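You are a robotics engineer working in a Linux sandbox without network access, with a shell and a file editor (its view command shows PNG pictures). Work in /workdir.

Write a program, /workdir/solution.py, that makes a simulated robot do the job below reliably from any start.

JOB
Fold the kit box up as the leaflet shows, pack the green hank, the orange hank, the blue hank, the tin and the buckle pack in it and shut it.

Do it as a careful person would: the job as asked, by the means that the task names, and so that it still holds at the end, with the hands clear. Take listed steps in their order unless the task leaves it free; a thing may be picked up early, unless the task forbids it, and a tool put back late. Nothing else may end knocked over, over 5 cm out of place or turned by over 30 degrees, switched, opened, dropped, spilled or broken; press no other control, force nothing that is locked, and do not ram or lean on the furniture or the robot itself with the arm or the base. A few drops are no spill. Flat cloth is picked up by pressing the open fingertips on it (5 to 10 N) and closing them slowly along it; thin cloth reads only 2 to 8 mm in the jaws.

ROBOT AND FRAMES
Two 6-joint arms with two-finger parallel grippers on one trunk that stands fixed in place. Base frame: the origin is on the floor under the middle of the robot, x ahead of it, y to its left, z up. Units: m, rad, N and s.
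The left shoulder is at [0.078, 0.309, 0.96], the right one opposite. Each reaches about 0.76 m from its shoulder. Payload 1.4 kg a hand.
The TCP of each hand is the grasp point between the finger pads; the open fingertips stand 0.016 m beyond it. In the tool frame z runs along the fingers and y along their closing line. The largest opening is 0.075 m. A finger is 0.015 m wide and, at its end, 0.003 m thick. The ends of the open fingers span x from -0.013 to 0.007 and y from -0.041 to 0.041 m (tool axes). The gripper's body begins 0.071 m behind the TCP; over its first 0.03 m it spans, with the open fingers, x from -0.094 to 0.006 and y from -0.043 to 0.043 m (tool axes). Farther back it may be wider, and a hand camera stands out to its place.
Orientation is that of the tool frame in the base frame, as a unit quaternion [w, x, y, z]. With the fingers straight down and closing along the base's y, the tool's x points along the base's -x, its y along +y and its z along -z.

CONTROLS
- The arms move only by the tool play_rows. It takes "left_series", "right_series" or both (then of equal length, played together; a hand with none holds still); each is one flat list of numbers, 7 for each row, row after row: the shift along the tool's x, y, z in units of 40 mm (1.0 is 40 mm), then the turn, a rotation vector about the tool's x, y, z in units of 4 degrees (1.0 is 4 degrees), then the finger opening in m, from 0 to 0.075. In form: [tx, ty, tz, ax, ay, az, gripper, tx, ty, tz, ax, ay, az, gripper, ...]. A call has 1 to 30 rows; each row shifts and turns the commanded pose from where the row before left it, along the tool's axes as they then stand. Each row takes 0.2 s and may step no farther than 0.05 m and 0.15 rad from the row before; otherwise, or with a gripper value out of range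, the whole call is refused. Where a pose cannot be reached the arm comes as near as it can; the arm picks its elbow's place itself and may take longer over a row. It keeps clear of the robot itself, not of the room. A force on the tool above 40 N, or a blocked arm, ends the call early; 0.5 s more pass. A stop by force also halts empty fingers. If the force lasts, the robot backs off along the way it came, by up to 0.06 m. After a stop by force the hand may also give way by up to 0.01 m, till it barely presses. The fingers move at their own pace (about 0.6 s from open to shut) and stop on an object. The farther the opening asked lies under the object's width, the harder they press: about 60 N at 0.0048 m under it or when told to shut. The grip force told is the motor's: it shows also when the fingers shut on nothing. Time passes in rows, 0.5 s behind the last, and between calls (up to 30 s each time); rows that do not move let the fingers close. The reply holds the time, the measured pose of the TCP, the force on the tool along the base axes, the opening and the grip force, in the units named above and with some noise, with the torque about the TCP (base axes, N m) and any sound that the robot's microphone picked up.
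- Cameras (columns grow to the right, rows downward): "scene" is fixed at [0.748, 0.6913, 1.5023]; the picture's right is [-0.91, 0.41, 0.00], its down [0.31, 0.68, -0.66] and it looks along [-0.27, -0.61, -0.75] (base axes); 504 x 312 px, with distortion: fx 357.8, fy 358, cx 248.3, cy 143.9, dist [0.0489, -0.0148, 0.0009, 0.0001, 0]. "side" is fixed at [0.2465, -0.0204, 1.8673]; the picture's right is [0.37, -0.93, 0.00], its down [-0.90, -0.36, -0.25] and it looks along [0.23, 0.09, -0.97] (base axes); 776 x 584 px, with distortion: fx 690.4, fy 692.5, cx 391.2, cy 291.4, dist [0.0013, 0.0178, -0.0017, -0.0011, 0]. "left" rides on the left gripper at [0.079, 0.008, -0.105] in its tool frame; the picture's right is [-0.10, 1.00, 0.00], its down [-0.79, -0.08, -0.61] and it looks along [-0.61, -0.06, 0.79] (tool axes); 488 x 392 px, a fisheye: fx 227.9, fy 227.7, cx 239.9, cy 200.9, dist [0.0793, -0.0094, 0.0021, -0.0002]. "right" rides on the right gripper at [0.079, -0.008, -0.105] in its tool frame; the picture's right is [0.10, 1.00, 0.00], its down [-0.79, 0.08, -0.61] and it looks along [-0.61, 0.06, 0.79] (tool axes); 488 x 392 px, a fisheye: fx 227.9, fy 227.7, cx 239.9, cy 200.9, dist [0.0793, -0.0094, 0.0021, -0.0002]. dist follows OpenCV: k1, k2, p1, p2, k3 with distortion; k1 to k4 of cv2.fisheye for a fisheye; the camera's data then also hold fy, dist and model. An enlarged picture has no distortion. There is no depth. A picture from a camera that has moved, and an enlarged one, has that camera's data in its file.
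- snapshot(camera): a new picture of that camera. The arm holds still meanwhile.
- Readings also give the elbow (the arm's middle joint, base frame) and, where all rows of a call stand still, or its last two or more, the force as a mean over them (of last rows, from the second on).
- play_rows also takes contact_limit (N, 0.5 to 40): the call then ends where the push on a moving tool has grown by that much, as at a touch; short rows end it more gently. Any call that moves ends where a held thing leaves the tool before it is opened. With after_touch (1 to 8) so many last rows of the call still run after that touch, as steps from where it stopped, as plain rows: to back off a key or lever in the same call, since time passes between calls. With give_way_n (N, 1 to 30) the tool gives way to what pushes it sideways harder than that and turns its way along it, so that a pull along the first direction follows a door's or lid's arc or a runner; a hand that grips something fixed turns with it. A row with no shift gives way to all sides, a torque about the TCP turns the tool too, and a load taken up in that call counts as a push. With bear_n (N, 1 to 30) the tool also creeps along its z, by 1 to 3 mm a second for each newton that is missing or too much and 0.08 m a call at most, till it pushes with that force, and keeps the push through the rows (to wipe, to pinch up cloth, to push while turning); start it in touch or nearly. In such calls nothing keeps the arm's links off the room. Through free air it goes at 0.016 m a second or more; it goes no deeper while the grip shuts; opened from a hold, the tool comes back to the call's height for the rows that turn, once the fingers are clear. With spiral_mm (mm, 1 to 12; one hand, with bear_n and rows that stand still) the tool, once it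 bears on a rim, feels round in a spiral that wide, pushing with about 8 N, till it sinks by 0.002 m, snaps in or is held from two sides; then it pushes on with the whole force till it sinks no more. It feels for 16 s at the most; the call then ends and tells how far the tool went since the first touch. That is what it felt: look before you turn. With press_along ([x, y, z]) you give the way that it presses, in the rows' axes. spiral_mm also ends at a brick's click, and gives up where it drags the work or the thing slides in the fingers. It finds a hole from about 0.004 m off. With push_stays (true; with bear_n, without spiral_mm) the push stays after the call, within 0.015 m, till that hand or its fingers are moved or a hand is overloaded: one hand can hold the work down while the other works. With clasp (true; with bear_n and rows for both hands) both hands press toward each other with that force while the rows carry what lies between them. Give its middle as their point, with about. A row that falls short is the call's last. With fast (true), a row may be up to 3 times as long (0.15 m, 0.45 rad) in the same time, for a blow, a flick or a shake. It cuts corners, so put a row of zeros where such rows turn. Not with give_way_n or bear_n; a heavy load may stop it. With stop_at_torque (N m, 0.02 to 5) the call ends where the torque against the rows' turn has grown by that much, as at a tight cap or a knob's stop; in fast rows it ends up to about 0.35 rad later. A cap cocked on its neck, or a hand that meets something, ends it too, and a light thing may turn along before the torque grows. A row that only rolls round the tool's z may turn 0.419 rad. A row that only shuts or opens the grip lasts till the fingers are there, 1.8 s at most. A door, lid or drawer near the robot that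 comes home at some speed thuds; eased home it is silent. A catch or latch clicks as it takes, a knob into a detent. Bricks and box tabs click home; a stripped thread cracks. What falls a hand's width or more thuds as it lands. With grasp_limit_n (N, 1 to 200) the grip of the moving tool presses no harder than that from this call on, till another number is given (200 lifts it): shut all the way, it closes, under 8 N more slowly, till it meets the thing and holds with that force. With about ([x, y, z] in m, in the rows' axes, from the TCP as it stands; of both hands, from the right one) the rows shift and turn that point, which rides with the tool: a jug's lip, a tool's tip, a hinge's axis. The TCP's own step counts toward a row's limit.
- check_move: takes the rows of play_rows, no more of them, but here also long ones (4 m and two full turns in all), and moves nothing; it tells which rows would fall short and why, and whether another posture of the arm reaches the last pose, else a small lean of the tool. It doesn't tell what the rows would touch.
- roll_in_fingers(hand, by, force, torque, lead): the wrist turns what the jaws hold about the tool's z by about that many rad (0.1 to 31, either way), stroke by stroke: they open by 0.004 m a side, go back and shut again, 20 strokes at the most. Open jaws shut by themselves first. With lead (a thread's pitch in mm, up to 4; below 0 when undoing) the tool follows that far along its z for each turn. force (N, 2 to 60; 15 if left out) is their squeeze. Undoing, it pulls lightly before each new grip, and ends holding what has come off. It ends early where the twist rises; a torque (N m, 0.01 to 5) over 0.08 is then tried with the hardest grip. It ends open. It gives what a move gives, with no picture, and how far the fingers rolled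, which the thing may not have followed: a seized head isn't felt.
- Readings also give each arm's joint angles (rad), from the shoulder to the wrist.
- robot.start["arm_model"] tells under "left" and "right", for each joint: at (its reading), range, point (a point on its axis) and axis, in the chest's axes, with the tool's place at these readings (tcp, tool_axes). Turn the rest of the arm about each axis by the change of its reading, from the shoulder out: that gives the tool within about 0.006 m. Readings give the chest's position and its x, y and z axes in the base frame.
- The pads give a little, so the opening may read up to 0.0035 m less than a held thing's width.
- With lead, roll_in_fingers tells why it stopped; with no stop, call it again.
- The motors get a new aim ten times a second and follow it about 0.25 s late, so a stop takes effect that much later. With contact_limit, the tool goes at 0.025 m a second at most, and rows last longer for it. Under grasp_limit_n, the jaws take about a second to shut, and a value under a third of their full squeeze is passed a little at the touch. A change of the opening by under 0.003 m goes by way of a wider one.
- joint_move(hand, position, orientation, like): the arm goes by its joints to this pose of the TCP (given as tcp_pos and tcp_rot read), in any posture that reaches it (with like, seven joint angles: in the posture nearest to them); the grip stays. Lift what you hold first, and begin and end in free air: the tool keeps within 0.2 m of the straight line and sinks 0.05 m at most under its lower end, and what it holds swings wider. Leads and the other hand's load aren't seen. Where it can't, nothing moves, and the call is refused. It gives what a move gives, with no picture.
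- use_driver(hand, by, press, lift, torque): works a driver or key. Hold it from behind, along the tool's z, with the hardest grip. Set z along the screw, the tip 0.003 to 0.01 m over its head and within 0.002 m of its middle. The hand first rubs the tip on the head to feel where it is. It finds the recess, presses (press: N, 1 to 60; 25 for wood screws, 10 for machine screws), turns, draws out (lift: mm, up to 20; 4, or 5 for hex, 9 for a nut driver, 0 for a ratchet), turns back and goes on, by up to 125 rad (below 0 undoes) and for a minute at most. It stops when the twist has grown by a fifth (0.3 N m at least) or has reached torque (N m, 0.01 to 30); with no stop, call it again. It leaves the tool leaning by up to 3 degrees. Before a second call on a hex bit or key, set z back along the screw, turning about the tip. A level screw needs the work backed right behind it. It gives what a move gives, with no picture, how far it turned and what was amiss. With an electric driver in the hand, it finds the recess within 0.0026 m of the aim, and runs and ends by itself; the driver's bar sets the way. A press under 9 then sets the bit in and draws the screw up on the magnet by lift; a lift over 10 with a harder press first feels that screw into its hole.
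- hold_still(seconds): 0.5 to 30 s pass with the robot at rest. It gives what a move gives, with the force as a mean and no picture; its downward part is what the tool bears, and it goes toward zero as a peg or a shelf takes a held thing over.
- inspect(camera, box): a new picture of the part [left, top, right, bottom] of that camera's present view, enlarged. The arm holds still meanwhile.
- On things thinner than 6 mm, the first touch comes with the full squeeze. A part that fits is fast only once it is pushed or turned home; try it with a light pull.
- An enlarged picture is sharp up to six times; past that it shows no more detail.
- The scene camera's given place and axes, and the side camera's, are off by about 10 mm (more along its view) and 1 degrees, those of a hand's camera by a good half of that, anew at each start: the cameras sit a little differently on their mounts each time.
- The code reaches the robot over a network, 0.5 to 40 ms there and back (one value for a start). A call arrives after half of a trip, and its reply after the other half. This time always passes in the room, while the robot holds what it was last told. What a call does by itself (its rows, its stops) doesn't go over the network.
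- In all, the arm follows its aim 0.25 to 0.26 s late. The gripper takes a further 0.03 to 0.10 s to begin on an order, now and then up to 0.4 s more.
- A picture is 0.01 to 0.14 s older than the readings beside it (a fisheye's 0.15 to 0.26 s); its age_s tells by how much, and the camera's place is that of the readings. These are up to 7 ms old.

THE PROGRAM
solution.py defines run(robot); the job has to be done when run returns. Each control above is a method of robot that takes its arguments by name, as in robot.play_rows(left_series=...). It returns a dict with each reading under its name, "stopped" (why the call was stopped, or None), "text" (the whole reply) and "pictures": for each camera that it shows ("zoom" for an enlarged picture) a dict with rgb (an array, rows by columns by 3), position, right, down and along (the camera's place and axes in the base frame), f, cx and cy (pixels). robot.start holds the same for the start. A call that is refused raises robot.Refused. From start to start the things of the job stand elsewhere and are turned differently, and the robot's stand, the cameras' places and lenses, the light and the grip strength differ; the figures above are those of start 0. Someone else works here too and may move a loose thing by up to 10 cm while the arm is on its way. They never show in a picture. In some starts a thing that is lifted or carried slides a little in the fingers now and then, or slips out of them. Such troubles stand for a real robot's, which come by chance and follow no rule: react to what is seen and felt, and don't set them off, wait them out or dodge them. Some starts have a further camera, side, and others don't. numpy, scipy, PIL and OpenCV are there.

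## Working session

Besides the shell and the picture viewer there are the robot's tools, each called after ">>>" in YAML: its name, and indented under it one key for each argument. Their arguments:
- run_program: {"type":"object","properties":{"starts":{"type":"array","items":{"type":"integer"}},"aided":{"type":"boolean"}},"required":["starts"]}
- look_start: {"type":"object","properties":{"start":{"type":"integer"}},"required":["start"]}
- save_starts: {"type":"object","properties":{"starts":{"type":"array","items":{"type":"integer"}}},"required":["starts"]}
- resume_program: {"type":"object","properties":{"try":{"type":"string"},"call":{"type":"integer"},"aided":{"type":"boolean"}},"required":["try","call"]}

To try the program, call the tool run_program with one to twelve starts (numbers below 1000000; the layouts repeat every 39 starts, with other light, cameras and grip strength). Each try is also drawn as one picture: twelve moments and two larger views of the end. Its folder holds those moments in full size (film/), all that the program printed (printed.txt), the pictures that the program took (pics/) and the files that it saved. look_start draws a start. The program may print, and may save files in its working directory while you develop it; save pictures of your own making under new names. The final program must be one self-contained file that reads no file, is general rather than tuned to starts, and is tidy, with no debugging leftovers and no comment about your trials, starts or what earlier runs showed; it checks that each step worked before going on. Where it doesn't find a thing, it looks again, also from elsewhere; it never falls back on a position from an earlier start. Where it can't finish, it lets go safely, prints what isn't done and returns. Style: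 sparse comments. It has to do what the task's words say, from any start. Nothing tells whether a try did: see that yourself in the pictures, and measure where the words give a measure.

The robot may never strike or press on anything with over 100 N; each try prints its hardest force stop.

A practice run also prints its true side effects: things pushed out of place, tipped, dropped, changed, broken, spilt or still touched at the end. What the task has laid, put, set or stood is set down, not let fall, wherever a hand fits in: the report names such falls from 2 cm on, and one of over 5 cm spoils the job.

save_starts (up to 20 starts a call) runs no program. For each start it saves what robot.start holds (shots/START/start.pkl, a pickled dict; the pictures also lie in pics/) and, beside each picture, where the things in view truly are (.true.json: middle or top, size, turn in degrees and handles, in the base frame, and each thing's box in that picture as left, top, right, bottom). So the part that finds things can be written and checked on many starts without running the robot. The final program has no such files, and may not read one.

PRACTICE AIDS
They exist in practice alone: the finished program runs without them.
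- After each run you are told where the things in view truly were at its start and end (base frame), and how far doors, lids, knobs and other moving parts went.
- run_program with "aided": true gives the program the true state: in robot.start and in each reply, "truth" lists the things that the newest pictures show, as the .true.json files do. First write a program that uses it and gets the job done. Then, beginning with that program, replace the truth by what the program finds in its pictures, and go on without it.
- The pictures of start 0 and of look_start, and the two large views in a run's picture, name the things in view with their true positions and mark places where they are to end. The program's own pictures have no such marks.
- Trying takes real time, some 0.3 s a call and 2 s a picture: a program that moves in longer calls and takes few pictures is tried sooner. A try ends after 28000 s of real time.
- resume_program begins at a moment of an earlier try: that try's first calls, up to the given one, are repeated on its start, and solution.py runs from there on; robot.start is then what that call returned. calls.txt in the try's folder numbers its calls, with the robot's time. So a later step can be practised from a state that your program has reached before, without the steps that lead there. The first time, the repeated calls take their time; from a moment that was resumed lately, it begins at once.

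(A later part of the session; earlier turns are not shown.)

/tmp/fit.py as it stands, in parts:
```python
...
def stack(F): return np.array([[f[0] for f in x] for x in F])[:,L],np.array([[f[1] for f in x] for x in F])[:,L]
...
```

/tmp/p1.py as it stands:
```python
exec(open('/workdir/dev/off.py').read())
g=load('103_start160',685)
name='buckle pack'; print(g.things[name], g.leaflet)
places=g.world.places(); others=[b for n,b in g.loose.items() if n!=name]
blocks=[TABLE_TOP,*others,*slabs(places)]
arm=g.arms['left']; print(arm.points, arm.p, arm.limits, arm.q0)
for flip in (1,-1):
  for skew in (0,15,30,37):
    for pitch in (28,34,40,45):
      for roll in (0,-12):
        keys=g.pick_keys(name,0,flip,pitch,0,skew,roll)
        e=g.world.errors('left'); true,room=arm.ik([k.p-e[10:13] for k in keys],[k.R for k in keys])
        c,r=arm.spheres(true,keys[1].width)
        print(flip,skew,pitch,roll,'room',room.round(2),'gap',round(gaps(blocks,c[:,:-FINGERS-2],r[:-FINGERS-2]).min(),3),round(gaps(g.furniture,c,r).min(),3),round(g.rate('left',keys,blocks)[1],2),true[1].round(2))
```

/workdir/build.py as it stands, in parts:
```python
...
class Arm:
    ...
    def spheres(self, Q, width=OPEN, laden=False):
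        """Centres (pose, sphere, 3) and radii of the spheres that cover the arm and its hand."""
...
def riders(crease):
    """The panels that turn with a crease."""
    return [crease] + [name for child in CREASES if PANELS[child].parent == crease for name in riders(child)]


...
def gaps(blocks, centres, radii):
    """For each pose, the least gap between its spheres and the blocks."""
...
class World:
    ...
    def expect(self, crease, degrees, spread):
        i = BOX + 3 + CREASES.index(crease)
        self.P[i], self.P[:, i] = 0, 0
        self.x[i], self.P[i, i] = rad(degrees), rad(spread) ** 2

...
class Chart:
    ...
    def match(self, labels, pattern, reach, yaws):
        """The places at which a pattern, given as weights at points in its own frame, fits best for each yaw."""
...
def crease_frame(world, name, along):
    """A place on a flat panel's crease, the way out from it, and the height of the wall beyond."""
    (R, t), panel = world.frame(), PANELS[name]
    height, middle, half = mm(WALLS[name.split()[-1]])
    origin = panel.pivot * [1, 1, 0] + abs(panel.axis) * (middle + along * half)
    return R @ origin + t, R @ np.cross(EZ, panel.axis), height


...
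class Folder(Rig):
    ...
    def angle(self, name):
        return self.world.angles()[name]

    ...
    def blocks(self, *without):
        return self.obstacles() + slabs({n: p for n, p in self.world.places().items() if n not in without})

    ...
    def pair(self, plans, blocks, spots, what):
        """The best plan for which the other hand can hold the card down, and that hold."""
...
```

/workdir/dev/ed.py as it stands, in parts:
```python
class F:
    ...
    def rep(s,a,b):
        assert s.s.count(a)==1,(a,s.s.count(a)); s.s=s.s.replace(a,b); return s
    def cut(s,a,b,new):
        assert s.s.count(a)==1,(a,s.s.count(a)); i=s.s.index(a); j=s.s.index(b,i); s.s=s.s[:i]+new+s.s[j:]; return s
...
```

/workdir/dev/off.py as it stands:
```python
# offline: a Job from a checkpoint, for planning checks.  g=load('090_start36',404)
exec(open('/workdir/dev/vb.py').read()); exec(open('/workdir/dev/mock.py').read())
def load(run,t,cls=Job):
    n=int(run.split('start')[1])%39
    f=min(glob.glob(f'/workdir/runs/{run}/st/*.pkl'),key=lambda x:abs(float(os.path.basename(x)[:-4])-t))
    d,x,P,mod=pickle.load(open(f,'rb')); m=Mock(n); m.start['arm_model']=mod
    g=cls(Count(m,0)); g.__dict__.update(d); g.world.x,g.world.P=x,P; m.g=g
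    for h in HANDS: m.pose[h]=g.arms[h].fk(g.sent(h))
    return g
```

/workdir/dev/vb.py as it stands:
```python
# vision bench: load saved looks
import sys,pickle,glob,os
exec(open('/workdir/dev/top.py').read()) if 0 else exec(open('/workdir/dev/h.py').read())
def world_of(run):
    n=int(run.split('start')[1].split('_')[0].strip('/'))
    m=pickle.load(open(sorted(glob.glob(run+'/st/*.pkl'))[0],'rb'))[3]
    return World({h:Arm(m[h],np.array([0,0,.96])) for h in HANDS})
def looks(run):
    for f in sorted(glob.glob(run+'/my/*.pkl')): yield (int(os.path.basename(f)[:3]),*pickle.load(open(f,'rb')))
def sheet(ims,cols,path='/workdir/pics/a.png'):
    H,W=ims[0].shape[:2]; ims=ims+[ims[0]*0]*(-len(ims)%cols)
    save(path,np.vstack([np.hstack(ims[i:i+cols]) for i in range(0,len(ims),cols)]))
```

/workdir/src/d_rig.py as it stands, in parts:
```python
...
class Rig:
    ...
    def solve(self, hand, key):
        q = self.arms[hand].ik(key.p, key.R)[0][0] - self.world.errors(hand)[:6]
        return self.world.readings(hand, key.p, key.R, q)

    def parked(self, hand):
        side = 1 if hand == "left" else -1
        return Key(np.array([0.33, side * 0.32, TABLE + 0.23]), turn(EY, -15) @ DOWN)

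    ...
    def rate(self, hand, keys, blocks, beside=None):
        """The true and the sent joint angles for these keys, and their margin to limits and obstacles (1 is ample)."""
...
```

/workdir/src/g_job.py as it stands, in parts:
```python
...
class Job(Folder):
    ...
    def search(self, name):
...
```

```bash
cd /workdir; python3 dev/cl.py 103_start193/ 425 602 | cut -c1-330 | head -90; cat dev/mock.py
```

```text
/workdir/runs/103_start193/
427 rolled R tip 7 -108 122 miss -3 1 2 F 1 1 2 w 74.4 g 0 head pan, tilt: [0.257, 1.11] {Rfe=90} @4,-0.003,6,0
427 KEEP tray L tip -6 51 2 miss 1 -2 1 F -0 1 20 w 0.0 g 39 R tip 7 -108 122 miss -3 1 2 F 1 1 2 w 74.4 g 0 head pan, tilt: [0.257, 1.11] {} @4,-0.003,6,0
 stroke left wing flip -1 lean -20 tilt 34 along 0 pin 23.0 shut 17.3
435 gripped L tip -111 228 1 miss 3 -1 1 F -5 2 25 w 63.5 g 14 head pan, tilt: [0.257, 1.11] {Lbe=94} @395,-0.003,6,0
 look 81 left 0.93 {Lw=38} [396 -2 366]
441 after L tip -107 226 82 miss 0 0 1 F 1 -2 -1 w 74.6 g 0 head pan, tilt: [0.257, 1.11] {} @394,-0.003,6,0
 look 83 left 1.00 {Lw=2} [395 -2 366]
 look 84 left 0.86 {Lw=-9} [395 -15 366]
 stroke left wing flip -1 lean -20 tilt 34 along 0 pin 23.0 shut 17.2
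460 gripped L tip -110 223 1 miss 2 5 1 F -4 0 26 w 62.9 g 13 head pan, tilt: [0.257, 1.11] {} @394,-0.013,6,0
 look 85 left 0.93 {Lw=38} [394 -13 366]
466 after L tip -108 223 83 miss 0 2 0 F 2 -2 -1 w 74.8 g 0 head pan, tilt: [0.257, 1.11] {} @392,-0.013,6,0
 look 86 right 0.99 {Lw=1} [395 -14 366]
 stroke left wing flip -1 lean -20 tilt 34 along 0 pin 23.0 shut 17.2
482 gripped L tip -111 226 1 miss 3 1 1 F -3 1 21 w 66.2 g 12 head pan, tilt: [0.257, 1.11] {} @39,-0.014,6,0
 look 88 left 0.94 {Lw=34} [391 -15 366]
489 after L tip -105 226 86 miss -1 3 -3 F 2 -3 -0 w 75.1 g 0 head pan, tilt: [0.257, 1.11] {Lw=5} @389,-0.015,6,0
WHY ["left hand out of reach, approached as far as the arm can: row 13 (row 13: the arm would meet the robot's body; short by 0.005 m and 0.052 rad)", 'head pan, tilt: [0.257, 1.11]', '']
TROUBLE raise the left wing an arm fell short of its aim
 look 89 right 0.99 {Lw=8} [391 -14 366]
 stroke left wing flip -1 lean -20 tilt 34 along 0 pin 23.2 shut 17.4
515 gripped L tip -109 228 1 miss 1 -1 1 F -3 -0 23 w 66.1 g 9 head pan, tilt: [0.257, 1.11] {} @388,-0.015,6,0
 look 91 left 0.99 {Lw=23} [392 -15 366]
521 after L tip -113 225 86 miss 1 2 -3 F -1 -1 -1 w 75.0 g 0 head pan, tilt: [0.257, 1.11] {Lw=19} @39,-0.016,6,0
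WHY ["left hand out of reach, approached as far as the arm can: row 19 (row 19: the arm would meet the robot's body; short by 0.012 m and 0.052 rad)", 'head pan, tilt: [0.257, 1.11]', '']
TROUBLE raise the left wing an arm fell short of its aim
 look 92 right 1.00 {Lw=20} [392 -16 366]
detour ['right', 'left']
TROUBLE raise the left wing the robot is in its own way
WHY ["left hand out of reach, approached as far as the arm can: row 14 (row 14: the arm would meet the robot's body; short by 0.008 m and 0.052 rad)", 'head pan, tilt: [0.257, 1.11]', '']
TROUBLE raise the left wing an arm fell short of its aim
WHY ["left hand out of reach, approached as far as the arm can: row 9 (row 9: the arm would meet the robot's body; short by 0.006 m and 0.035 rad)", 'head pan, tilt: [0.257, 1.11]', '']
TROUBLE raise the left wing an arm fell short of its aim
detour ['right', 'left']
TROUBLE raise the left wing the robot is in its own way
GAVE UP could not raise the left wing
602 end L tip -24 341 217 miss 0 -1 -2 F 3 -1 2 w 75.0 g 0 R tip -91 -299 215 miss 3 2 -1 F 2 -0 -0 w 74.9 g 0 head pan, tilt: [0.257, 1.11] {} @39,-0.016,6,0
class Mock:
    class Refused(Exception): pass
    def __init__(s,n):
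        s.start=pickle.load(open(f'/workdir/shots/{n}/start.pkl','rb')); s.t=0; s.n=0
        s.arms={h:Arm(s.start['arm_model'][h],np.array(s.start['chest position'])) for h in HANDS}
        s.q={h:np.array(s.start[h+'_joint angles'])[JOINTS] for h in HANDS}; s.w={h:OPEN for h in HANDS}; s.pose={}; s.g=None; s.wid=None
        for h in HANDS:
            s.pose[h]=np.array(s.start[h+'_tcp_pos']),Rotation.from_quat(np.roll(s.start[h+'_tcp_rot'],-1)).as_matrix()
    def reply(s):
        r={'t':s.t,'stopped':None,'text':''}
        for h in HANDS:
            q=s.g.aim[h] if s.g else s.q[h]; p,R=s.arms[h].fk(q)
            r.update({h+'_tcp_pos':p,h+'_tcp_rot':np.roll(Rotation.from_matrix(R).as_quat(),1),h+'_joint angles':np.insert(q,2,0),h+'_width':s.wid(h) if s.wid else s.w[h],h+'_grip_force':0,h+'_contact_force':[0,0,0]})
        return r
    def play_rows(s,**k):
        s.n+=1
        for h in HANDS:
            if h+'_series' not in k: continue
            rows=np.reshape(k[h+'_series'],(-1,7)); assert len(rows)<=30; f=3 if k.get('fast') else 1
            for r in rows:
                assert norm(r[:3])*.04<=.05*f and norm(r[3:6])*rad(4)<=.15*f and 0<=r[6]<=.075,r
                p,R=s.pose[h]; s.pose[h]=p+R@r[:3]*.04,R@expm(r[3:6]*rad(4)); s.w[h]=r[6]
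                q,room=s.arms[h].ik(*s.pose[h]); s.q[h]=q[0]; L=s.arms[h].limits
                if (q<L[:,0]-.01).any() or (q>L[:,1]+.01).any(): print('LIMIT',h,q)
        s.t+=.5+.2*len(rows); return s.reply()
    def hold_still(s,seconds): s.t+=seconds; return s.reply()
    def snapshot(s,camera):
        c=dict(s.start['pictures'][camera]); c['rgb']=c['rgb']*0; return {**s.reply(),'pictures':{camera:c}}
    def check_move(s,**k): return {'text':'every row is in reach'}
    def joint_move(s,hand,position,orientation,like=None):
        s.pose[hand]=np.array(position),Rotation.from_quat(np.roll(orientation,-1)).as_matrix(); s.t+=1; return s.reply()
```

```bash
cd /workdir; nproc; grep -rhoE ".{0,40}would fall short.{0,260}" runs/*/log.txt runs/*/printed.txt runs/*/calls.txt 2>/dev/null | sed -E 's/[0-9]\.[0-9]+/N/g' | sort | uniq -c | sort -rn | head -20; ls runs/063*/ | head -30; grep -c . runs/103_start193/calls.txt; grep -n "check_move" runs/103_start193/calls.txt | tail -5 | cut -c1-400
```

```text
2
      2 0 N 0 right hand would fall short: row 19, 20, 21, 22, 23, 24, 25, 26 (row 19: the arm would meet the robot's body; short by N m and N rad; no clear posture reaches the last pose from here)
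      2 -N N 90 right hand would fall short: row 15, 16, 17, 18, 19, 20, 21, 22, 23, 24, 25, 26 (row 15: the arm would meet the robot's body; short by N m and N rad; no clear posture reaches the last pose from here)
      2 -N N 90 right hand would fall short: row 13, 14, 15, 16, 17, 18, 19, 20, 21, 22, 23, 24, 25, 26 (row 13: the arm would meet the robot's body; short by N m and N rad; no clear posture reaches the last pose from here)
      2 -N N 0 right hand would fall short: row 19, 20, 21, 22, 23, 24, 25, 26 (row 19: the arm would meet the robot's body; short by N m and N rad; no clear posture reaches the last pose from here)
      2  -N -N] [-1.  0.  0.] left hand would fall short: row 1 (row 1: the arm would meet the other arm; short by N m and N rad; another posture of the arm reaches the last pose)
      1 arm N 90 right hand would fall short: row 8, 9, 10, 11, 12, 13, 14, 15, 16, 17, 18, 19, 20, 21, 22, 23, 24, 25, 26, 27, 28 (row 8: the arm would meet the other arm; short by N m and N rad; no clear posture reaches the last pose from 
      1 arm N 90 right hand would fall short: row 10, 11, 12, 13, 14, 15, 16, 17, 18, 19, 20, 21, 22, 23, 24, 25, 26, 27, 28 (row 10: the arm would meet the other arm; short by N m and N rad; no clear posture reaches the last pose from here)
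      1 arm N 0 right hand would fall short: row 15, 16, 17, 18, 19, 20, 21, 22, 23, 24, 25, 26, 27, 28 (row 15: the arm can't take that pose from this posture; short by N m and N rad; no clear posture reaches the last pose from here)
      1 arm N 0 right hand would fall short: row 13, 14, 15, 16, 17, 18, 19, 20, 21, 22, 23, 24, 25, 26, 27, 28 (row 13: joint 4 at its end (1 is at the shoulder); short by N m and N rad; no clear posture reaches the last pose from here)
      1 arm N -60 right hand would fall short: row 19, 20, 21, 22, 23, 24, 25, 26, 27, 28 (row 19: joint 4 at its end (1 is at the shoulder); short by N m and N rad; no clear posture reaches the last pose from here; it does with the tool turn
      1 arm N -60 right hand would fall short: row 18, 19, 20, 21, 22, 23, 24, 25, 26, 27, 28 (row 18: the arm would meet the other arm; short by N m and N rad; no clear posture reaches the last pose from here)
      1 N] [-N -N -N] left hand would fall short: row 2 (row 2: the arm would meet the robot's body; short by N m and N rad; no clear posture reaches the last pose from here)
      1 N] [-N -N  N] left hand would fall short: row 1, 2 (row 1: the arm would meet the other arm; short by N m and N rad; another posture of the arm reaches the last pose)
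      1 N] [-N -N  N ] left hand would fall short: row 1, 2 (row 1: the arm would meet the other arm; short by N m and N rad; another posture of the arm reaches the last pose)
      1 N] [-N  N -N] left hand would fall short: row 1, 2 (row 1: the arm would meet the other arm; short by N m and N rad; another posture of the arm reaches the last pose)
      1 N] [-N   -N  0.   ] left hand would fall short: row 1, 2 (row 1: the arm would meet the other arm; short by N m and N rad; no clear posture reaches the last pose from here; it does w
      1 0 N 90 right hand would fall short: row 15, 16, 17, 18, 19, 20, 21, 22, 23, 24, 25, 26 (row 15: the arm would meet the robot's body; short by N m and N rad; no clear posture reaches the last pose from here)
      1 0 N 90 right hand would fall short: row 13, 14, 15, 16, 17, 18, 19, 20, 21, 22, 23, 24, 25, 26 (row 13: the arm would meet the robot's body; short by N m and N rad; no clear posture reaches the last pose from here)
      1 -N N 0 right hand would fall short: row 15, 16, 17, 18, 19, 20, 21, 22, 23, 24, 25, 26 (row 15: the arm would meet the robot's body; short by N m and N rad; no clear posture reaches the last pose from here)
      1 -N N 0 right hand would fall short: row 13, 14, 15, 16, 17, 18, 19, 20, 21, 22, 23, 24, 25, 26 (row 13: the arm would meet the robot's body; short by N m and N rad; no clear posture reaches the last pose from here)
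runs/063_start0/:
calls.txt
film
film.png
log.txt
pics
printed.txt
probe.pkl
solution.py

runs/063_start1/:
calls.txt
film
film.png
log.txt
pics
printed.txt
probe.pkl
solution.py

runs/063_start10/:
calls.txt
film
film.png
log.txt
pics
printed.txt
probe.pkl
solution.py

427
421:421 600.4 s check_move
422:422 600.5 s check_move
423:423 600.5 s check_move
424:424 600.5 s check_move
425:425 600.5 s check_move
```

```bash
cd /workdir; cat > /tmp/p2.py <<'EOF'
exec(open('/workdir/dev/off.py').read())
import time
g=load('103_start193',427)
g.world.x[BOX:BOX+3]=[.392,-.016,rad(366)]; g.world.expect('left wing',20,2)
for h in HANDS: g.push[h]=np.zeros(6); g.aim[h]=g.solve(h,g.parked(h))
name='left wing'; goal=168
s, start, out = np.sign(PANELS[name].pivot[0]), g.angle(name), crease_frame(g.world, name, 0)[1]
spots=[(-20 * s, 160), (-55 * s, 200), (-20 * s, 250), (40, 160), (-40, 160)]
plans = [Plan(lean / 25 + 0.2 * abs(along) + (1 - straighten) * 4, hand,
              partial(g.overfold_keys, name, goal, along, R, straighten * (R[:, 2] @ out > -0.2)))
         for hand in HANDS for lean, R in STANCES for along in (0, -1, 1) for straighten in (1, 0.5)]
for k in range(4):
    t=time.time(); g.chosen=[]
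    plan,hold=g.pair(plans,g.blocks(*riders(name)),spots,'x')
    print(round(time.time()-t,1),'s')
    for p in (plan,hold):
        keys=p.keys(); Q,m=g.rate(p.hand,keys,g.blocks(name))
        c,r=g.arms[p.hand].spheres(Q[1],0)
        print(p.hand,round(p.cost,2),'margin',round(m,2),'q0',Q[1,0].round(2),'p',keys[0].p.round(3),'z',keys[0].R[:,2].round(2),'x',keys[0].R[:,0].round(2),'trunk',[(gaps([b],c[:,FOREARM:],r[FOREARM:]).min()*1000).round() for b in TRUNK])
    g.shunned+=g.chosen*2
EOF
python3 /tmp/p2.py; cat runs/103_start193/arrivals.txt | tail -22 | cut -d' ' -f1-8; python3 - <<'EOF'
import pickle
for n in (0,37,24,26,6):
    s=pickle.load(open(f'/workdir/shots/{n}/start.pkl','rb')); print(n,list(s['pictures']),s['arm_model']['left']['point'][:2],s['chest position'])
EOF
```

```text
3.5 s
left 1.83 margin 0.58 q0 [0.34 0.12 2.53 0.74 1.52 1.85] p [0.211 0.193 0.8  ] z [-0.26  0.   -0.97] x [-0. -1.  0.] trunk [np.float64(19.0), np.float64(337.0), np.float64(44.0), np.float64(29.0)]
right 1.29 margin 0.96 q0 [ 0.82  1.35  0.85  0.83  1.36 -0.17] p [0.415 0.139 0.757] z [ 0.    0.5  -0.87] x [-0.5  -0.75 -0.43] trunk [np.float64(160.0), np.float64(300.0), np.float64(273.0), np.float64(167.0)]
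3.5 s
left 1.66 margin 1 q0 [0.21 0.45 2.26 0.94 1.51 1.18] p [0.209 0.215 0.8  ] z [-0.5   0.   -0.87] x [-0.43 -0.87  0.25] trunk [np.float64(37.0), np.float64(368.0), np.float64(77.0), np.float64(37.0)]
right 1.62 margin 0.57 q0 [0.8  1.28 1.03 0.73 1.39 0.32] p [0.395 0.137 0.757] z [ 0.    0.5  -0.87] x [-0.87 -0.43 -0.25] trunk [np.float64(114.0), np.float64(292.0), np.float64(269.0), np.float64(164.0)]
4.1 s
left 1.77 margin 1 q0 [0.2  0.36 2.34 0.95 1.51 1.7 ] p [0.209 0.215 0.8  ] z [-0.5   0.   -0.87] x [-0. -1.  0.] trunk [np.float64(37.0), np.float64(364.0), np.float64(65.0), np.float64(60.0)]
right 1.29 margin 0.95 q0 [ 0.85  1.27  1.    0.77  1.34 -0.64] p [0.415 0.139 0.757] z [ 0.    0.5  -0.87] x [-0.   -0.87 -0.5 ] trunk [np.float64(158.0), np.float64(300.0), np.float64(241.0), np.float64(149.0)]
4.0 s
left 2.93 margin 0.32 q0 [0.25 0.52 2.19 0.94 1.48 0.7 ] p [0.209 0.215 0.8  ] z [-0.5   0.   -0.87] x [-0.75 -0.5   0.43] trunk [np.float64(14.0), np.float64(395.0), np.float64(63.0), np.float64(13.0)]
right 2.68 margin 0.03 q0 [0.77 1.26 1.11 0.68 1.41 0.8 ] p [0.395 0.137 0.757] z [ 0.    0.5  -0.87] x [-1.  0. -0.] trunk [np.float64(104.0), np.float64(292.0), np.float64(232.0), np.float64(154.0)]
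478.5 0 0.8032 0.5063 2.1948 0.6966 1.8461 -0.6776
478.5 1 -0.0499 -0.0656 1.9215 1.0442 1.6009 -0.044
506.4 0 -0.0419 0.1644 1.6519 1.3331 1.6025 -0.0892
506.4 1 -0.0421 0.1744 1.6422 1.3474 1.6164 -0.0381
508.2 0 0.3425 0.2836 1.4867 1.2442 1.546 -0.3988
508.2 1 0.3381 0.2941 1.4753 1.2597 1.5564 -0.3515
511.2 0 0.813 0.4914 2.1898 0.7278 1.8318 -0.6621
511.2 1 -0.0509 -0.0653 1.9223 1.0435 1.6005 -0.0449
541.0 0 -0.0417 0.1655 1.6506 1.3336 1.6028 -0.0897
541.0 1 -0.0424 0.1747 1.6423 1.347 1.6163 -0.0384
542.8 0 0.3428 0.2844 1.4856 1.2447 1.5461 -0.3992
542.8 1 0.3378 0.2943 1.4754 1.2594 1.5563 -0.3518
569.9 0 -0.0418 0.1658 1.6504 1.3337 1.6029 -0.09
569.9 1 -0.0425 0.1751 1.642 1.3469 1.6163 -0.0386
571.7 0 0.3427 0.2845 1.4856 1.2447 1.5461 -0.3995
571.7 1 0.3377 0.2945 1.4753 1.2593 1.5563 -0.3521
589.6 0 -0.0419 0.1659 1.6502 1.3338 1.6028 -0.0902
589.6 1 -0.0427 0.1751 1.642 1.3467 1.6162 -0.0389
591.4 0 0.3427 0.2846 1.4855 1.2448 1.5461 -0.3996
591.4 1 0.3377 0.2944 1.4753 1.2591 1.5563 -0.3522
601.6 0 -0.0511 -0.0736 1.9277 1.032 1.5856 -0.097
601.6 1 -0.0515 -0.0648 1.922 1.0431 1.6002 -0.0455
0 ['scene', 'right', 'left', 'side'] [[0.06, 0.3, -0.0409], [0.0776, 0.3094, 0.0]] [-0.0001, 0.0, 0.9601]
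37 ['scene', 'right', 'left', 'side'] [[0.06, 0.3, -0.0409], [0.0782, 0.2917, 0.0]] [0.0001, -0.0001, 0.9599]
24 ['scene', 'right', 'left', 'side'] [[0.06, 0.3, -0.0409], [0.0742, 0.2859, 0.0]] [-0.0001, -0.0, 0.9602]
26 ['scene', 'right', 'left', 'side'] [[0.06, 0.3, -0.0409], [0.0765, 0.3113, 0.0]] [0.0001, -0.0002, 0.96]
6 ['scene', 'right', 'left', 'side'] [[0.06, 0.3, -0.0409], [0.0743, 0.286, 0.0]] [0.0002, -0.0001, 0.9601]
```

```bash
cd /workdir; cat > dev/strokes.py <<'EOF'
import re,glob,sys,ast,collections
rows=[]
for f in sorted(sum([glob.glob(f'/workdir/runs/{p}*/log.txt') for p in sys.argv[1:]],[])):
    L=open(f).read().split('\n'); cur=None; last={}
    for l in L:
        m=re.search(r"(\{[^{}]*\}) \[\(",l)
        if l.startswith('  stroke'):
            if cur: rows.append(cur)
            k=re.match(r'  stroke (.*) flip (\S+) lean (\S+) tilt (\S+) along (\S+) pin (\S+)',l); cur=dict(run=f.split('/')[-2],name=k[1],flip=int(k[2]),lean=int(k[3]),tilt=int(k[4]),along=int(k[5]),pin=float(k[6]),a=None,b=None,hand=None)
        if m:
            try: T=ast.literal_eval(m[1])
            except: continue
            if cur:
                def val(T):
                    n=cur['name']
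                    if n in('wall top','inner wall'): return sum(v for k,v in T.items() if 'inner' in k or 'top' in k)
                    return sum(v for k,v in T.items() if n.split()[-1] in k and (len(n.split())==1 or n.split()[0] in k))
                if ' gripped ' in l: cur['a']=val(T); cur['hand']=l.split()[2]; cur['w']=re.search(r'\| w (\S+) g (\S+)',l).groups()
                elif ' after ' in l and cur['b'] is None: cur['b']=val(T); rows.append(cur); cur=None
for r in sorted(rows,key=lambda r:(r['name'].split()[-1],(r['a'] or 0)>4,r['lean']*1,r['flip'])):
    if r['name'].split()[-1] in('wing','side','flap'): print(r['name'].split()[-1][0],r['run'][-3:],r['name'][0],r['hand'],'f',r['flip'],'l',r['lean'],'t',r['tilt'],r['a'],'->',r['b'],end=' | ')
EOF
grep -m3 -E " after " runs/103_start193/log.txt | cut -c1-420; python3 dev/strokes.py 101 103 | fold -w 250
```

```text
30 after R tip 2 -162 85 | miss -2 1 -2 | F 1 -1 -2 | w 75.0 g 0 head pan, tilt: [0.257, 1.11] {'inner wall': 3, 'wall top': 4} [(0.303, 0.04, -12.0, 0)]
42 after R tip -23 -178 83 | miss 2 1 0 | F 2 2 -2 | w 74.6 g 0 head pan, tilt: [0.257, 1.11] {'inner wall': 9, 'wall top': 3, 'front wall': -1} [(0.303, 0.038, -12.0, 0)]
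55 after R tip 20 -176 84 | miss 1 -1 -1 | F -0 -0 -2 | w 75.0 g 0 head pan, tilt: [0.257, 1.11] {'inner wall': 18, 'wall top': 3, 'front wall': -1} [(0.303, 0.038, -12.0, 0)]
f 149 f R f -1 l 0 t 34 1 -> 18 | f 117 f L f 1 l 0 t 34 0 -> 10 | f 142 f L f 1 l 0 t 34 0 -> 9 | f 159 f L f 1 l 0 t 34 0 -> 17 | f 160 f L f 1 l 0 t 34 0 -> 18 | f 161 f L f 1 l 0 t 34 0 -> 18 | f 163 f L f 1 l 0 t 34 0 -> 19 | f 165 f L f 1 l 0 t
 34 0 -> 6 | f 180 f L f 1 l 0 t 34 0 -> 10 | f 189 f L f 1 l 0 t 34 1 -> 20 | f 117 f L f 1 l -20 t 48 10 -> 26 | f 142 f L f 1 l -20 t 48 9 -> 26 | f 159 f L f 1 l -20 t 48 18 -> 30 | f 160 f L f 1 l -20 t 48 18 -> 29 | f 161 f L f 1 l -20 t 48 19 
-> 27 | f 163 f L f 1 l -20 t 48 19 -> 30 | f 189 f L f 1 l -20 t 48 20 -> 33 | f 165 f L f 1 l 0 t 34 6 -> 23 | f 180 f L f 1 l 0 t 48 10 -> 28 | f 149 f R f -1 l 20 t 48 18 -> 30 | s 149 l L f -1 l -20 t 34 0 -> 17 | s 160 r L f -1 l -20 t 34 0 -> 
15 | s 163 r L f 1 l -20 t 34 0 -> 14 | s 160 l L f -1 l 0 t 34 0 -> 15 | s 163 l L f -1 l 0 t 34 0 -> 17 | s 180 l L f -1 l 0 t 27 0 -> 6 | s 193 l L f -1 l 0 t 34 0 -> 17 | s 117 l R f 1 l 0 t 34 0 -> 15 | s 142 l R f 1 l 0 t 34 0 -> 17 | s 159 r R
 f 1 l 0 t 34 2 -> 15 | s 159 l R f 1 l 0 t 34 0 -> 16 | s 161 l R f 1 l 0 t 34 0 -> 19 | s 165 l R f 1 l 0 t 34 0 -> 16 | s 189 l R f 1 l 0 t 34 0 -> 15 | s 193 r L f 1 l 0 t 34 0 -> 7 | s 142 r R f -1 l 20 t 34 0 -> 17 | s 149 r L f -1 l 20 t 34 0 
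-> 18 | s 159 r R f -1 l 20 t 34 0 -> 0 | s 165 r R f -1 l 20 t 34 0 -> 17 | s 180 r R f -1 l 20 t 34 0 -> 16 | s 189 r R f -1 l 20 t 34 0 -> 17 | s 117 r R f 1 l 20 t 34 0 -> 7 | s 159 r R f 1 l 20 t 34 0 -> 2 | s 161 r R f 1 l 20 t 34 0 -> 16 | s 1
17 r L f -1 l -20 t 48 7 -> 21 | s 117 l R f 1 l -20 t 41 15 -> 25 | s 149 l L f 1 l -20 t 48 18 -> 25 | s 149 r R f 1 l -20 t 34 15 -> 20 | s 160 r L f 1 l -20 t 48 15 -> 23 | s 161 l R f 1 l -20 t 41 20 -> 28 | s 163 r L f 1 l -20 t 48 16 -> 24 | s
 163 l R f 1 l -20 t 41 17 -> 25 | s 193 r L f 1 l -20 t 34 7 -> 22 | s 193 l L f -1 l 0 t 27 17 -> 18 | s 193 l L f -1 l 0 t 34 18 -> 23 | s 117 r R f 1 l 0 t 48 22 -> 28 | s 159 r R f 1 l 0 t 48 15 -> 27 | s 180 l R f 1 l 0 t 41 7 -> 26 | s 189 l R
 f 1 l 0 t 34 15 -> 17 | s 142 r R f -1 l 20 t 48 17 -> 27 | s 160 l L f -1 l 20 t 41 16 -> 25 | s 161 r R f -1 l 20 t 48 17 -> 24 | s 165 r R f -1 l 20 t 48 18 -> 27 | s 180 r R f -1 l 20 t 48 17 -> 27 | s 189 r R f -1 l 20 t 48 18 -> 25 | w 165 l L
 f -1 l -20 t 34 1 -> 18 | w 180 l L f -1 l -20 t 34 0 -> 9 | w 180 r L f -1 l -20 t 34 4 -> 10 | w 189 l L f -1 l -20 t 34 0 -> 19 | w 193 l L f -1 l -20 t 34 0 -> 0 | w 193 l L f -1 l -20 t 34 0 -> 1 | w 193 l L f -1 l -20 t 34 1 -> 5 | w 117 l L f
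 -1 l 0 t 34 1 -> 19 | w 117 r L f -1 l 0 t 34 0 -> 8 | w 142 l L f -1 l 0 t 34 1 -> 12 | w 142 r L f -1 l 0 t 34 0 -> 12 | w 149 l R f -1 l 0 t 34 0 -> 1 | w 149 l R f -1 l 0 t 34 2 -> 15 | w 159 l L f -1 l 0 t 34 0 -> 18 | w 159 r L f -1 l 0 t 34 1
 -> 6 | w 160 l L f -1 l 0 t 34 0 -> 23 | w 160 r L f -1 l 0 t 34 0 -> 6 | w 161 l L f -1 l 0 t 34 0 -> 20 | w 161 r L f -1 l 0 t 34 0 -> 13 | w 163 l L f -1 l 0 t 34 0 -> 10 | w 163 r L f -1 l 0 t 34 1 -> 8 | w 165 r L f -1 l 0 t 34 0 -> 6 | w 180 r
 L f -1 l 0 t 34 0 -> 4 | w 189 r L f -1 l 0 t 34 0 -> 12 | w 149 r R f 1 l 0 t 34 0 -> 11 | w 193 l L f -1 l -20 t 34 5 -> 19 | w 149 r R f 1 l -20 t 34 20 -> 21 | w 160 r L f 1 l -20 t 48 20 -> 28 | w 161 r L f 1 l -20 t 48 16 -> 26 | w 180 r L f 1
 l -20 t 48 14 -> 27 | w 117 r L f -1 l 0 t 48 8 -> 22 | w 142 l L f -1 l 0 t 34 12 -> 20 | w 142 r L f -1 l 0 t 48 13 -> 29 | w 149 l R f -1 l 0 t 48 16 -> 27 | w 149 r R f -1 l 0 t 34 22 -> 35 | w 159 r L f -1 l 0 t 34 8 -> 27 | w 161 r L f -1 l 0 
t 48 13 -> 15 | w 163 l L f -1 l 0 t 41 10 -> 23 | w 163 r L f -1 l 0 t 48 9 -> 19 | w 163 r L f -1 l 0 t 48 19 -> 25 | w 165 r L f -1 l 0 t 48 7 -> 18 | w 165 r L f -1 l 0 t 48 20 -> 31 | w 180 l L f -1 l 0 t 41 9 -> 25 | w 189 r L f -1 l 0 t 48 13 
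-> 25 | w 149 r R f 1 l 0 t 34 11 -> 18 | w 160 r L f 1 l 0 t 34 6 -> 19 | w 180 r L f 1 l 0 t 48 10 -> 14 | w 117 l L f -1 l 20 t 41 20 -> 25 | w 159 l L f -1 l 20 t 41 18 -> 29 | w 160 l L f -1 l 20 t 48 17 -> 28 | w 165 l L f -1 l 20 t 41 18 -> 30
 | 
```

```bash
cd /workdir; for d in runs/101_* runs/103_*; do grep -A3 -E "^raise " $d/log.txt | grep -E "^raise| up |look|stop" | sed -E "s/head pan.*\] \{/{/; s/\{.*'back wall': ([-0-9]+).*/bw \1/; s/\{.*//" | cut -c1-200 | sed "s/^/${d##*start} /"; done
```

```text
117 raise left (-1, 1, -25)
117 558 up L tip -97 140 139 | miss 3 -23 6 | F -3 7 -8 | w 2.4 g 37 R tip -1 -19 4 | miss 2 -1 -1 | F -2 -1 21 | w 0.0 g 43 
117   look 107 left 0.68 bw 20
142 raise left (-1, 1, -25)
142 585 up L tip -97 135 138 | miss 3 -18 6 | F -4 7 -7 | w 2.3 g 34 R tip -4 -20 2 | miss 4 -1 1 | F -0 -1 22 | w 0.1 g 38 
142   look 109 left 0.80 bw 20
149 raise right (1, 1, -25)
149 704 up L tip 2 -18 1 | miss -2 -2 2 | F 1 -1 20 | w 0.2 g 41 R tip 97 133 138 | miss -3 -17 7 | F 4 7 -7 | w 2.2 g 36 stops so far: 3, the hardest at 40 N 
149   look 127 right 0.81 bw 20
149 707 KEEP raised L tip 4 -19 1 | miss -2 -2 2 | F 1 0 19 | w 0.2 g 41 R tip 97 204 149 | miss -1 -1 -2 | F 0 1 -1 | w 40.1 g 0 stops so far: 3, the hardest at 40 N 
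159 raise left (-1, 1, -25)
159 568 up L tip -100 159 143 | miss 6 -42 2 | F -3 10 -5 | w 1.9 g 50 R tip -4 -20 10 | miss 4 1 -7 | F -0 -1 24 | w 0.2 g 38 stops so far: 2, the hardest at 40 N 
159   look 104 left 0.87 bw 6
159 raise left (-1, 1, -25)
159 642 up L tip -97 145 142 | miss 6 -28 3 | F -3 7 -5 | w 2.0 g 50 R tip -1 -25 3 | miss -1 6 0 | F 1 1 22 | w 0.0 g 37 stops so far: 2, the hardest at 40 N 
159   look 116 left 0.75 bw 23
159 644 KEEP raised L tip -92 202 146 | miss 1 0 -0 | F -0 -0 -2 | w 40.0 g 0 R tip -0 -28 1 | miss -2 7 2 | F 0 3 21 | w 0.0 g 37 stops so far: 2, the hardest at 40 N 
160 raise left (-1, 1, -25)
160 579 up L tip -100 142 139 | miss 6 -25 6 | F -4 7 -7 | w 2.3 g 37 R tip -1 -22 4 | miss 3 1 -1 | F 1 -1 21 | w 0.0 g 46 stops so far: 1, the hardest at 40 N 
160   look 105 left 0.91 bw 19
160 582 KEEP raised L tip -94 204 147 | miss 2 0 -0 | F -1 -1 -2 | w 40.3 g 0 R tip -2 -23 2 | miss 3 1 1 | F 1 -1 19 | w 0.0 g 46 stops so far: 1, the hardest at 40 N 
161 raise left (-1, 1, -25)
161 589 up L tip -98 157 140 | miss 7 -39 5 | F -3 8 -8 | w 2.3 g 31 R tip -2 -23 16 | miss 2 1 -13 | F -3 -4 27 | w 0.0 g 42 stops so far: 1, the hardest at 40 N 
161 WHY ['stops so far: 2, the hardest at 40 N', 'stopped in row 5 (right hand): the force on the tool passed its limit at 40 N (the readings are from after the stop); the commanded pose is now the measur
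161 stopped stopped in row 5 (right hand): the force on the tool passed its limit at 40 N (the readings are from after the stop); the commanded pose is now the measured one
161 raise left (-1, 1, -10)
161 617 up L tip -103 158 153 | miss 12 -40 -9 | F -4 11 -5 | w 2.2 g 36 R tip 42 -28 18 | miss 3 7 -15 | F -4 -3 28 | w 0.1 g 43 stops so far: 2, the hardest at 40 N 
161 WHY ['stops so far: 3, the hardest at 40 N', 'stopped in row 5 (right hand): the force on the tool passed its limit at 40 N (the readings are from after the stop); the commanded pose is now the measur
161 stopped stopped in row 5 (right hand): the force on the tool passed its limit at 40 N (the readings are from after the stop); the commanded pose is now the measured one
163 raise left (-1, 1, -25)
163 599 up L tip -100 143 142 | miss 6 -26 2 | F -4 5 -6 | w 2.4 g 37 R tip -1 -28 2 | miss 2 7 1 | F -1 -1 22 | w 0.0 g 45 
163   look 105 left 0.99 bw 16
165 raise left (-1, 1, -25)
165 549 up L tip -100 162 143 | miss 6 -45 1 | F -2 9 -4 | w 2.0 g 52 R tip -3 -24 11 | miss 3 5 -8 | F 0 -1 20 | w 0.1 g 39 
165   look 101 left 0.82 bw 12
165 raise left (-1, 1, -25)
165 566 up L tip -101 144 139 | miss 5 -28 5 | F -3 8 -8 | w 2.0 g 52 R tip -3 -26 2 | miss 4 5 1 | F 1 -1 22 | w 0.1 g 39 
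165   look 105 left 0.94 bw 18
180 raise left (-1, 1, -25)
180 647 up L tip -101 152 141 | miss 7 -35 3 | F -3 8 -7 | w 2.1 g 54 R tip -2 -26 5 | miss 3 5 -2 | F 0 -1 23 | w 0.0 g 40 stops so far: 1, the hardest at 40 N 
180   look 119 left 0.80 bw 17
180 650 KEEP raised L tip -91 205 148 | miss -1 -1 -1 | F -1 -0 -2 | w 40.1 g 0 R tip -3 -27 1 | miss 3 5 2 | F 0 -1 21 | w 0.0 g 40 stops so far: 1, the hardest at 40 N 
189 raise left (-1, 1, -25)
189 562 up L tip -100 144 138 | miss 6 -27 7 | F -4 8 -7 | w 2.0 g 37 R tip -4 -21 4 | miss 4 2 -1 | F -0 -1 22 | w 0.0 g 41 
189   look 103 left 0.98 bw 19
```

```bash
cd /workdir; cp -r src /tmp/src_bk8; sed -i 's/for skew in/for sk in/; s/pitch,0,skew,roll/pitch,0,sk,roll/; s/print(flip,skew,/print(flip,sk,/; s/^arm=g.arms\[.left.\]; print.*/arm=g.arms["left"]; print(arm.limits)/' /tmp/p1.py; python3 /tmp/p1.py | cut -c1-170 | awk 'NR<9 || / 0 room/'; python3 dev/cl.py 103_start160/ 680 720 | cut -c1-250 | head -30
```

```text
Place(score=np.float32(0.8605696), xy=array([0.709, 0.386]), yaw=np.int64(159)) [(array([[ 0.862, -0.309,  0.402],
       [ 0.28 ,  0.951,  0.131],
       [-0.423,  0.   ,  0.906]]), array([ 0.838, -0.059,  0.863]), array([0.02 , 0.205, 0.145]))]
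[[-2.583  3.019]
 [-1.536  2.059]
 [ 0.035  3.054]
 [-1.536  1.536]
 [ 0.035  3.107]
1 0 28 0 room [-0.53 -0.53 -0.5  -0.53] gap 0.032 0.077 -1.53 [-0.24  1.34  0.74  0.65  1.3   2.59]
1 0 34 0 room [-0.55 -0.55 -0.51 -0.55] gap 0.024 0.073 -1.55 [-0.26  1.27  0.96  0.41  1.24  2.61]
1 0 40 0 room [-0.57 -0.57 -0.53 -0.57] gap 0.012 0.07 -1.57 [-0.27  1.24  1.1   0.2   1.18  2.63]
1 0 45 0 room [-0.59 -0.59 -0.55 -0.59] gap 0.001 0.063 -1.59 [-0.28  1.24  1.19  0.03  1.13  2.65]
1 15 28 0 room [-0.82 -0.82 -0.81 -0.82] gap 0.032 0.109 -1.82 [-0.19  1.24  0.97  0.46  1.44  2.88]
1 15 34 0 room [-0.83 -0.83 -0.81 -0.83] gap 0.024 0.108 -1.83 [-0.19  1.18  1.16  0.23  1.41  2.89]
1 15 40 0 room [-0.84 -0.84 -0.82 -0.84] gap 0.012 0.107 -1.84 [-0.2   1.17  1.29  0.01  1.38  2.9 ]
1 15 45 0 room [-0.86 -0.86 -0.84 -0.86] gap 0.001 0.107 -1.86 [-0.21  1.17  1.37 -0.16  1.35  2.92]
1 30 28 0 room [-1.05 -1.05 -1.05 -1.05] gap 0.032 0.126 -2.05 [-0.13  1.21  1.03  0.42  1.59 -3.11]
1 30 34 0 room [-1.06 -1.06 -1.05 -1.06] gap 0.024 0.127 -2.06 [-0.13  1.16  1.21  0.18  1.59 -3.12]
1 30 40 0 room [-1.06 -1.06 -1.06 -1.06] gap 0.012 0.127 -2.06 [-0.12  1.15  1.34 -0.04  1.59 -3.12]
1 30 45 0 room [-1.06 -1.06 -1.06 -1.06] gap 0.001 0.128 -2.06 [-0.12  1.15  1.42 -0.22  1.59 -3.12]
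1 37 28 0 room [-0.92 -0.92 -0.91 -0.92] gap 0.032 0.13 -1.92 [-0.1   1.22  1.01  0.43  1.66 -2.98]
1 37 34 0 room [-0.93 -0.93 -0.92 -0.93] gap 0.024 0.132 -1.93 [-0.09  1.17  1.19  0.2   1.67 -2.99]
1 37 40 0 room [-0.94 -0.94 -0.92 -0.94] gap 0.012 0.133 -1.94 [-0.09  1.15  1.32 -0.02  1.69 -2.99]
1 37 45 0 room [-0.94 -0.94 -0.93 -0.94] gap 0.001 0.134 -1.94 [-0.09  1.16  1.4  -0.2   1.71 -3.  ]
-1 0 28 0 room [-0.86 -0.7  -0.55 -0.75] gap 0.046 0.105 -1.86 [-0.17  1.51  0.24  0.96  1.33 -0.48]
-1 0 34 0 room [-0.66 -0.51 -0.33 -0.56] gap 0.033 0.095 -1.66 [-0.18  1.53  0.24  0.85  1.27 -0.47]
-1 0 40 0 room [-0.47 -0.34  0.3  -0.38] gap 0.02 0.091 -1.47 [-0.2   1.55  0.24  0.74  1.22 -0.45]
-1 0 45 0 room [-0.32  0.13  0.53  0.06] gap 0.007 0.088 -1.32 [-0.21  1.36  0.67  0.41  1.17 -0.43]
-1 15 28 0 room [-0.79 -0.63 -0.46 -0.69] gap 0.046 0.119 -1.79 [-0.15  1.52  0.24  0.91  1.45 -0.23]
-1 15 34 0 room [-0.57 -0.43  0.12 -0.47] gap 0.034 0.115 -1.57 [-0.16  1.53  0.24  0.79  1.42 -0.22]
-1 15 40 0 room [-0.36  0.05  0.51 -0.07] gap 0.02 0.113 -1.36 [-0.17  1.38  0.59  0.49  1.4  -0.21]
-1 15 45 0 room [0.15 0.34 0.72 0.3 ] gap 0.007 0.112 0.36 [-0.17  1.26  0.88  0.23  1.38 -0.2 ]
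-1 30 28 0 room [-0.77 -0.61 -0.43 -0.67] gap 0.046 0.122 -1.77 [-0.13  1.52  0.24  0.9   1.58  0.02]
-1 30 34 0 room [-0.55 -0.4   0.2  -0.45] gap 0.034 0.12 -1.55 [-0.13  1.53  0.24  0.77  1.59  0.02]
-1 30 40 0 room [-0.33  0.12  0.56  0.03] gap 0.02 0.12 -1.33 [-0.13  1.35  0.66  0.43  1.59  0.02]
-1 30 45 0 room [0.22 0.39 0.76 0.36] gap 0.007 0.121 0.36 [-0.13  1.24  0.93  0.18  1.59  0.02]
-1 37 28 0 room [-0.78 -0.62 -0.44 -0.67] gap 0.046 0.122 -1.78 [-0.12  1.52  0.24  0.9   1.64  0.14]
-1 37 34 0 room [-0.56 -0.41  0.17 -0.46] gap 0.034 0.121 -1.56 [-0.12  1.53  0.24  0.78  1.66  0.14]
-1 37 40 0 room [-0.34  0.1   0.54 -0.01] gap 0.02 0.122 -1.34 [-0.11  1.36  0.64  0.45  1.68  0.13]
-1 37 45 0 room [0.19 0.37 0.75 0.34] gap 0.007 0.124 0.36 [-0.11  1.25  0.91  0.2   1.69  0.12]
/workdir/runs/103_start160/
682 down R tip 56 -26 9 miss -0 -4 -5 F -1 -0 6 w 39.1 g 18 {} @401,-0.044,4,0
685 KEEP tin L tip -57 374 215 miss 1 -0 -1 F 3 -1 -0 w 39.5 g 0 R tip 55 -28 113 miss 1 -2 1 F 0 0 -2 w 52.2 g 0 {} @405,-0.047,6,0
pack buckle pack left 4.96 (0, -1, 40, 0, 0, -24) 0.68 ((55, 32), 180, -1, np.int64(40), 0)
spot buckle pack 0.94 [0.707 0.386] 150
700 grip L tip 323 420 18 miss -3 -0 -3 F -1 -1 1 w 0.0 g 0 {} @405,-0.047,6,0
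pack buckle pack left 4.84 (0, -1, 40, 0, 0, -24) 0.79 ((55, 32), 180, -1, np.int64(40), 0)
spot buckle pack 0.88 [0.729 0.404] 141
TROUBLE pack the things no way to reach the buckle pack
slide right 0.18240489786760045 ('left side', 0, -1, 0) [ 0.42 -0.04 0. ]
 look 115 right 0.78 {Lw=51} [414 -53 5]
slide right 0.014022314507614798 ('left side', 0, -1, 0) [ 0.42 -0.04 0. ]
 look 116 right 0.68 {Lw=44} [414 -53 5]
715 slid R tip -97 20 32 miss 3 2 1 F -2 -3 0 w 2.2 g 36 {} @41,-0.035,1,0
718 placed R tip -102 -1 88 miss 1 3 -0 F -1 0 -2 w 40.2 g 0 {} @41,-0.035,1,0
TROUBLE pack the things no way to reach the buckle pack
slide left 0.21493235468982702 ('left side', 0, 1, 0) [ 0.405 -0.04  0.  ]
```

```bash
cd /workdir; cat > /tmp/e1.py <<'EOF'
import sys; sys.path.insert(0,'/workdir/dev'); from ed import F
with F('a_geometry') as f:
    f.rep("import itertools\n","import itertools\nimport re\n")
with F('b_box') as f:
    f.cut("def gaps(blocks, centres, radii):","    return gap\n",'''def each_gap(blocks, centres, radii):
    """For each pose and each block, the least gap between the pose's spheres and the block."""
    columns = [np.ones(len(centres))]
    for R, middle, half in blocks:
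        d = abs((centres - middle) @ R) - half
        columns.append((norm(np.maximum(d, 0), axis=-1) + np.minimum(d.max(-1), 0) - radii).min(-1))
    return np.stack(columns, 1)


def gaps(blocks, centres, radii):
    return each_gap(blocks, centres, radii).min(1)
@@''')
EOF
cat dev/ed.py; grep -n "THINGS =" -A3 src/c_x_scene.py; cat dev/d1.py
```

```text
class F:
    def __init__(s,n): s.p='/workdir/src/'+n+'.py'; s.s=open(s.p).read()
    def rep(s,a,b):
        assert s.s.count(a)==1,(a,s.s.count(a)); s.s=s.s.replace(a,b); return s
    def cut(s,a,b,new):
        assert s.s.count(a)==1,(a,s.s.count(a)); i=s.s.index(a); j=s.s.index(b,i); s.s=s.s[:i]+new+s.s[j:]; return s
    def __enter__(s): return s
    def __exit__(s,t,*a):
        if t is None: open(s.p,'w').write(s.s)
4:THINGS = {"green hank": mm([93, 28, 20]), "orange hank": mm([93, 28, 20]), "blue hank": mm([93, 28, 20]),
5-          "tin": mm([41, 41, 18]), "buckle pack": mm([52, 36, 18])}
6-LEAFLET, LEAFLET_LEAN = mm([410, 290]), 25
7-WORKTOP = np.array([[0.16, -0.72], [0.9, 0.72]])
import sys
exec(open('/workdir/dev/fake.py').read())
for n in map(int,sys.argv[1:]):
    LOG=open('/tmp/dry/%d.log'%n,'w')
    t=time.time(); g=fake(n); res='ok'
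    try:
        for f in (g.survey,g.bend_inner_wall,g.raise_sides,g.fold_ears,g.close_front,g.fold_lid,g.pack,g.shut,g.leave): f()
    except Trouble as e: res='FAILED '+str(e)
    LOG.close(); L=open('/tmp/dry/%d.log'%n).read()
    print(n,res,'home',(g.home*[1e3,1e3,57.3]).round(),'t %.0f'%g.reply['t'],'cpu %.0f'%(time.time()-t),sorted(set(l[8:] for l in L.split('\n') if l.startswith('TROUBLE'))),flush=True)
```

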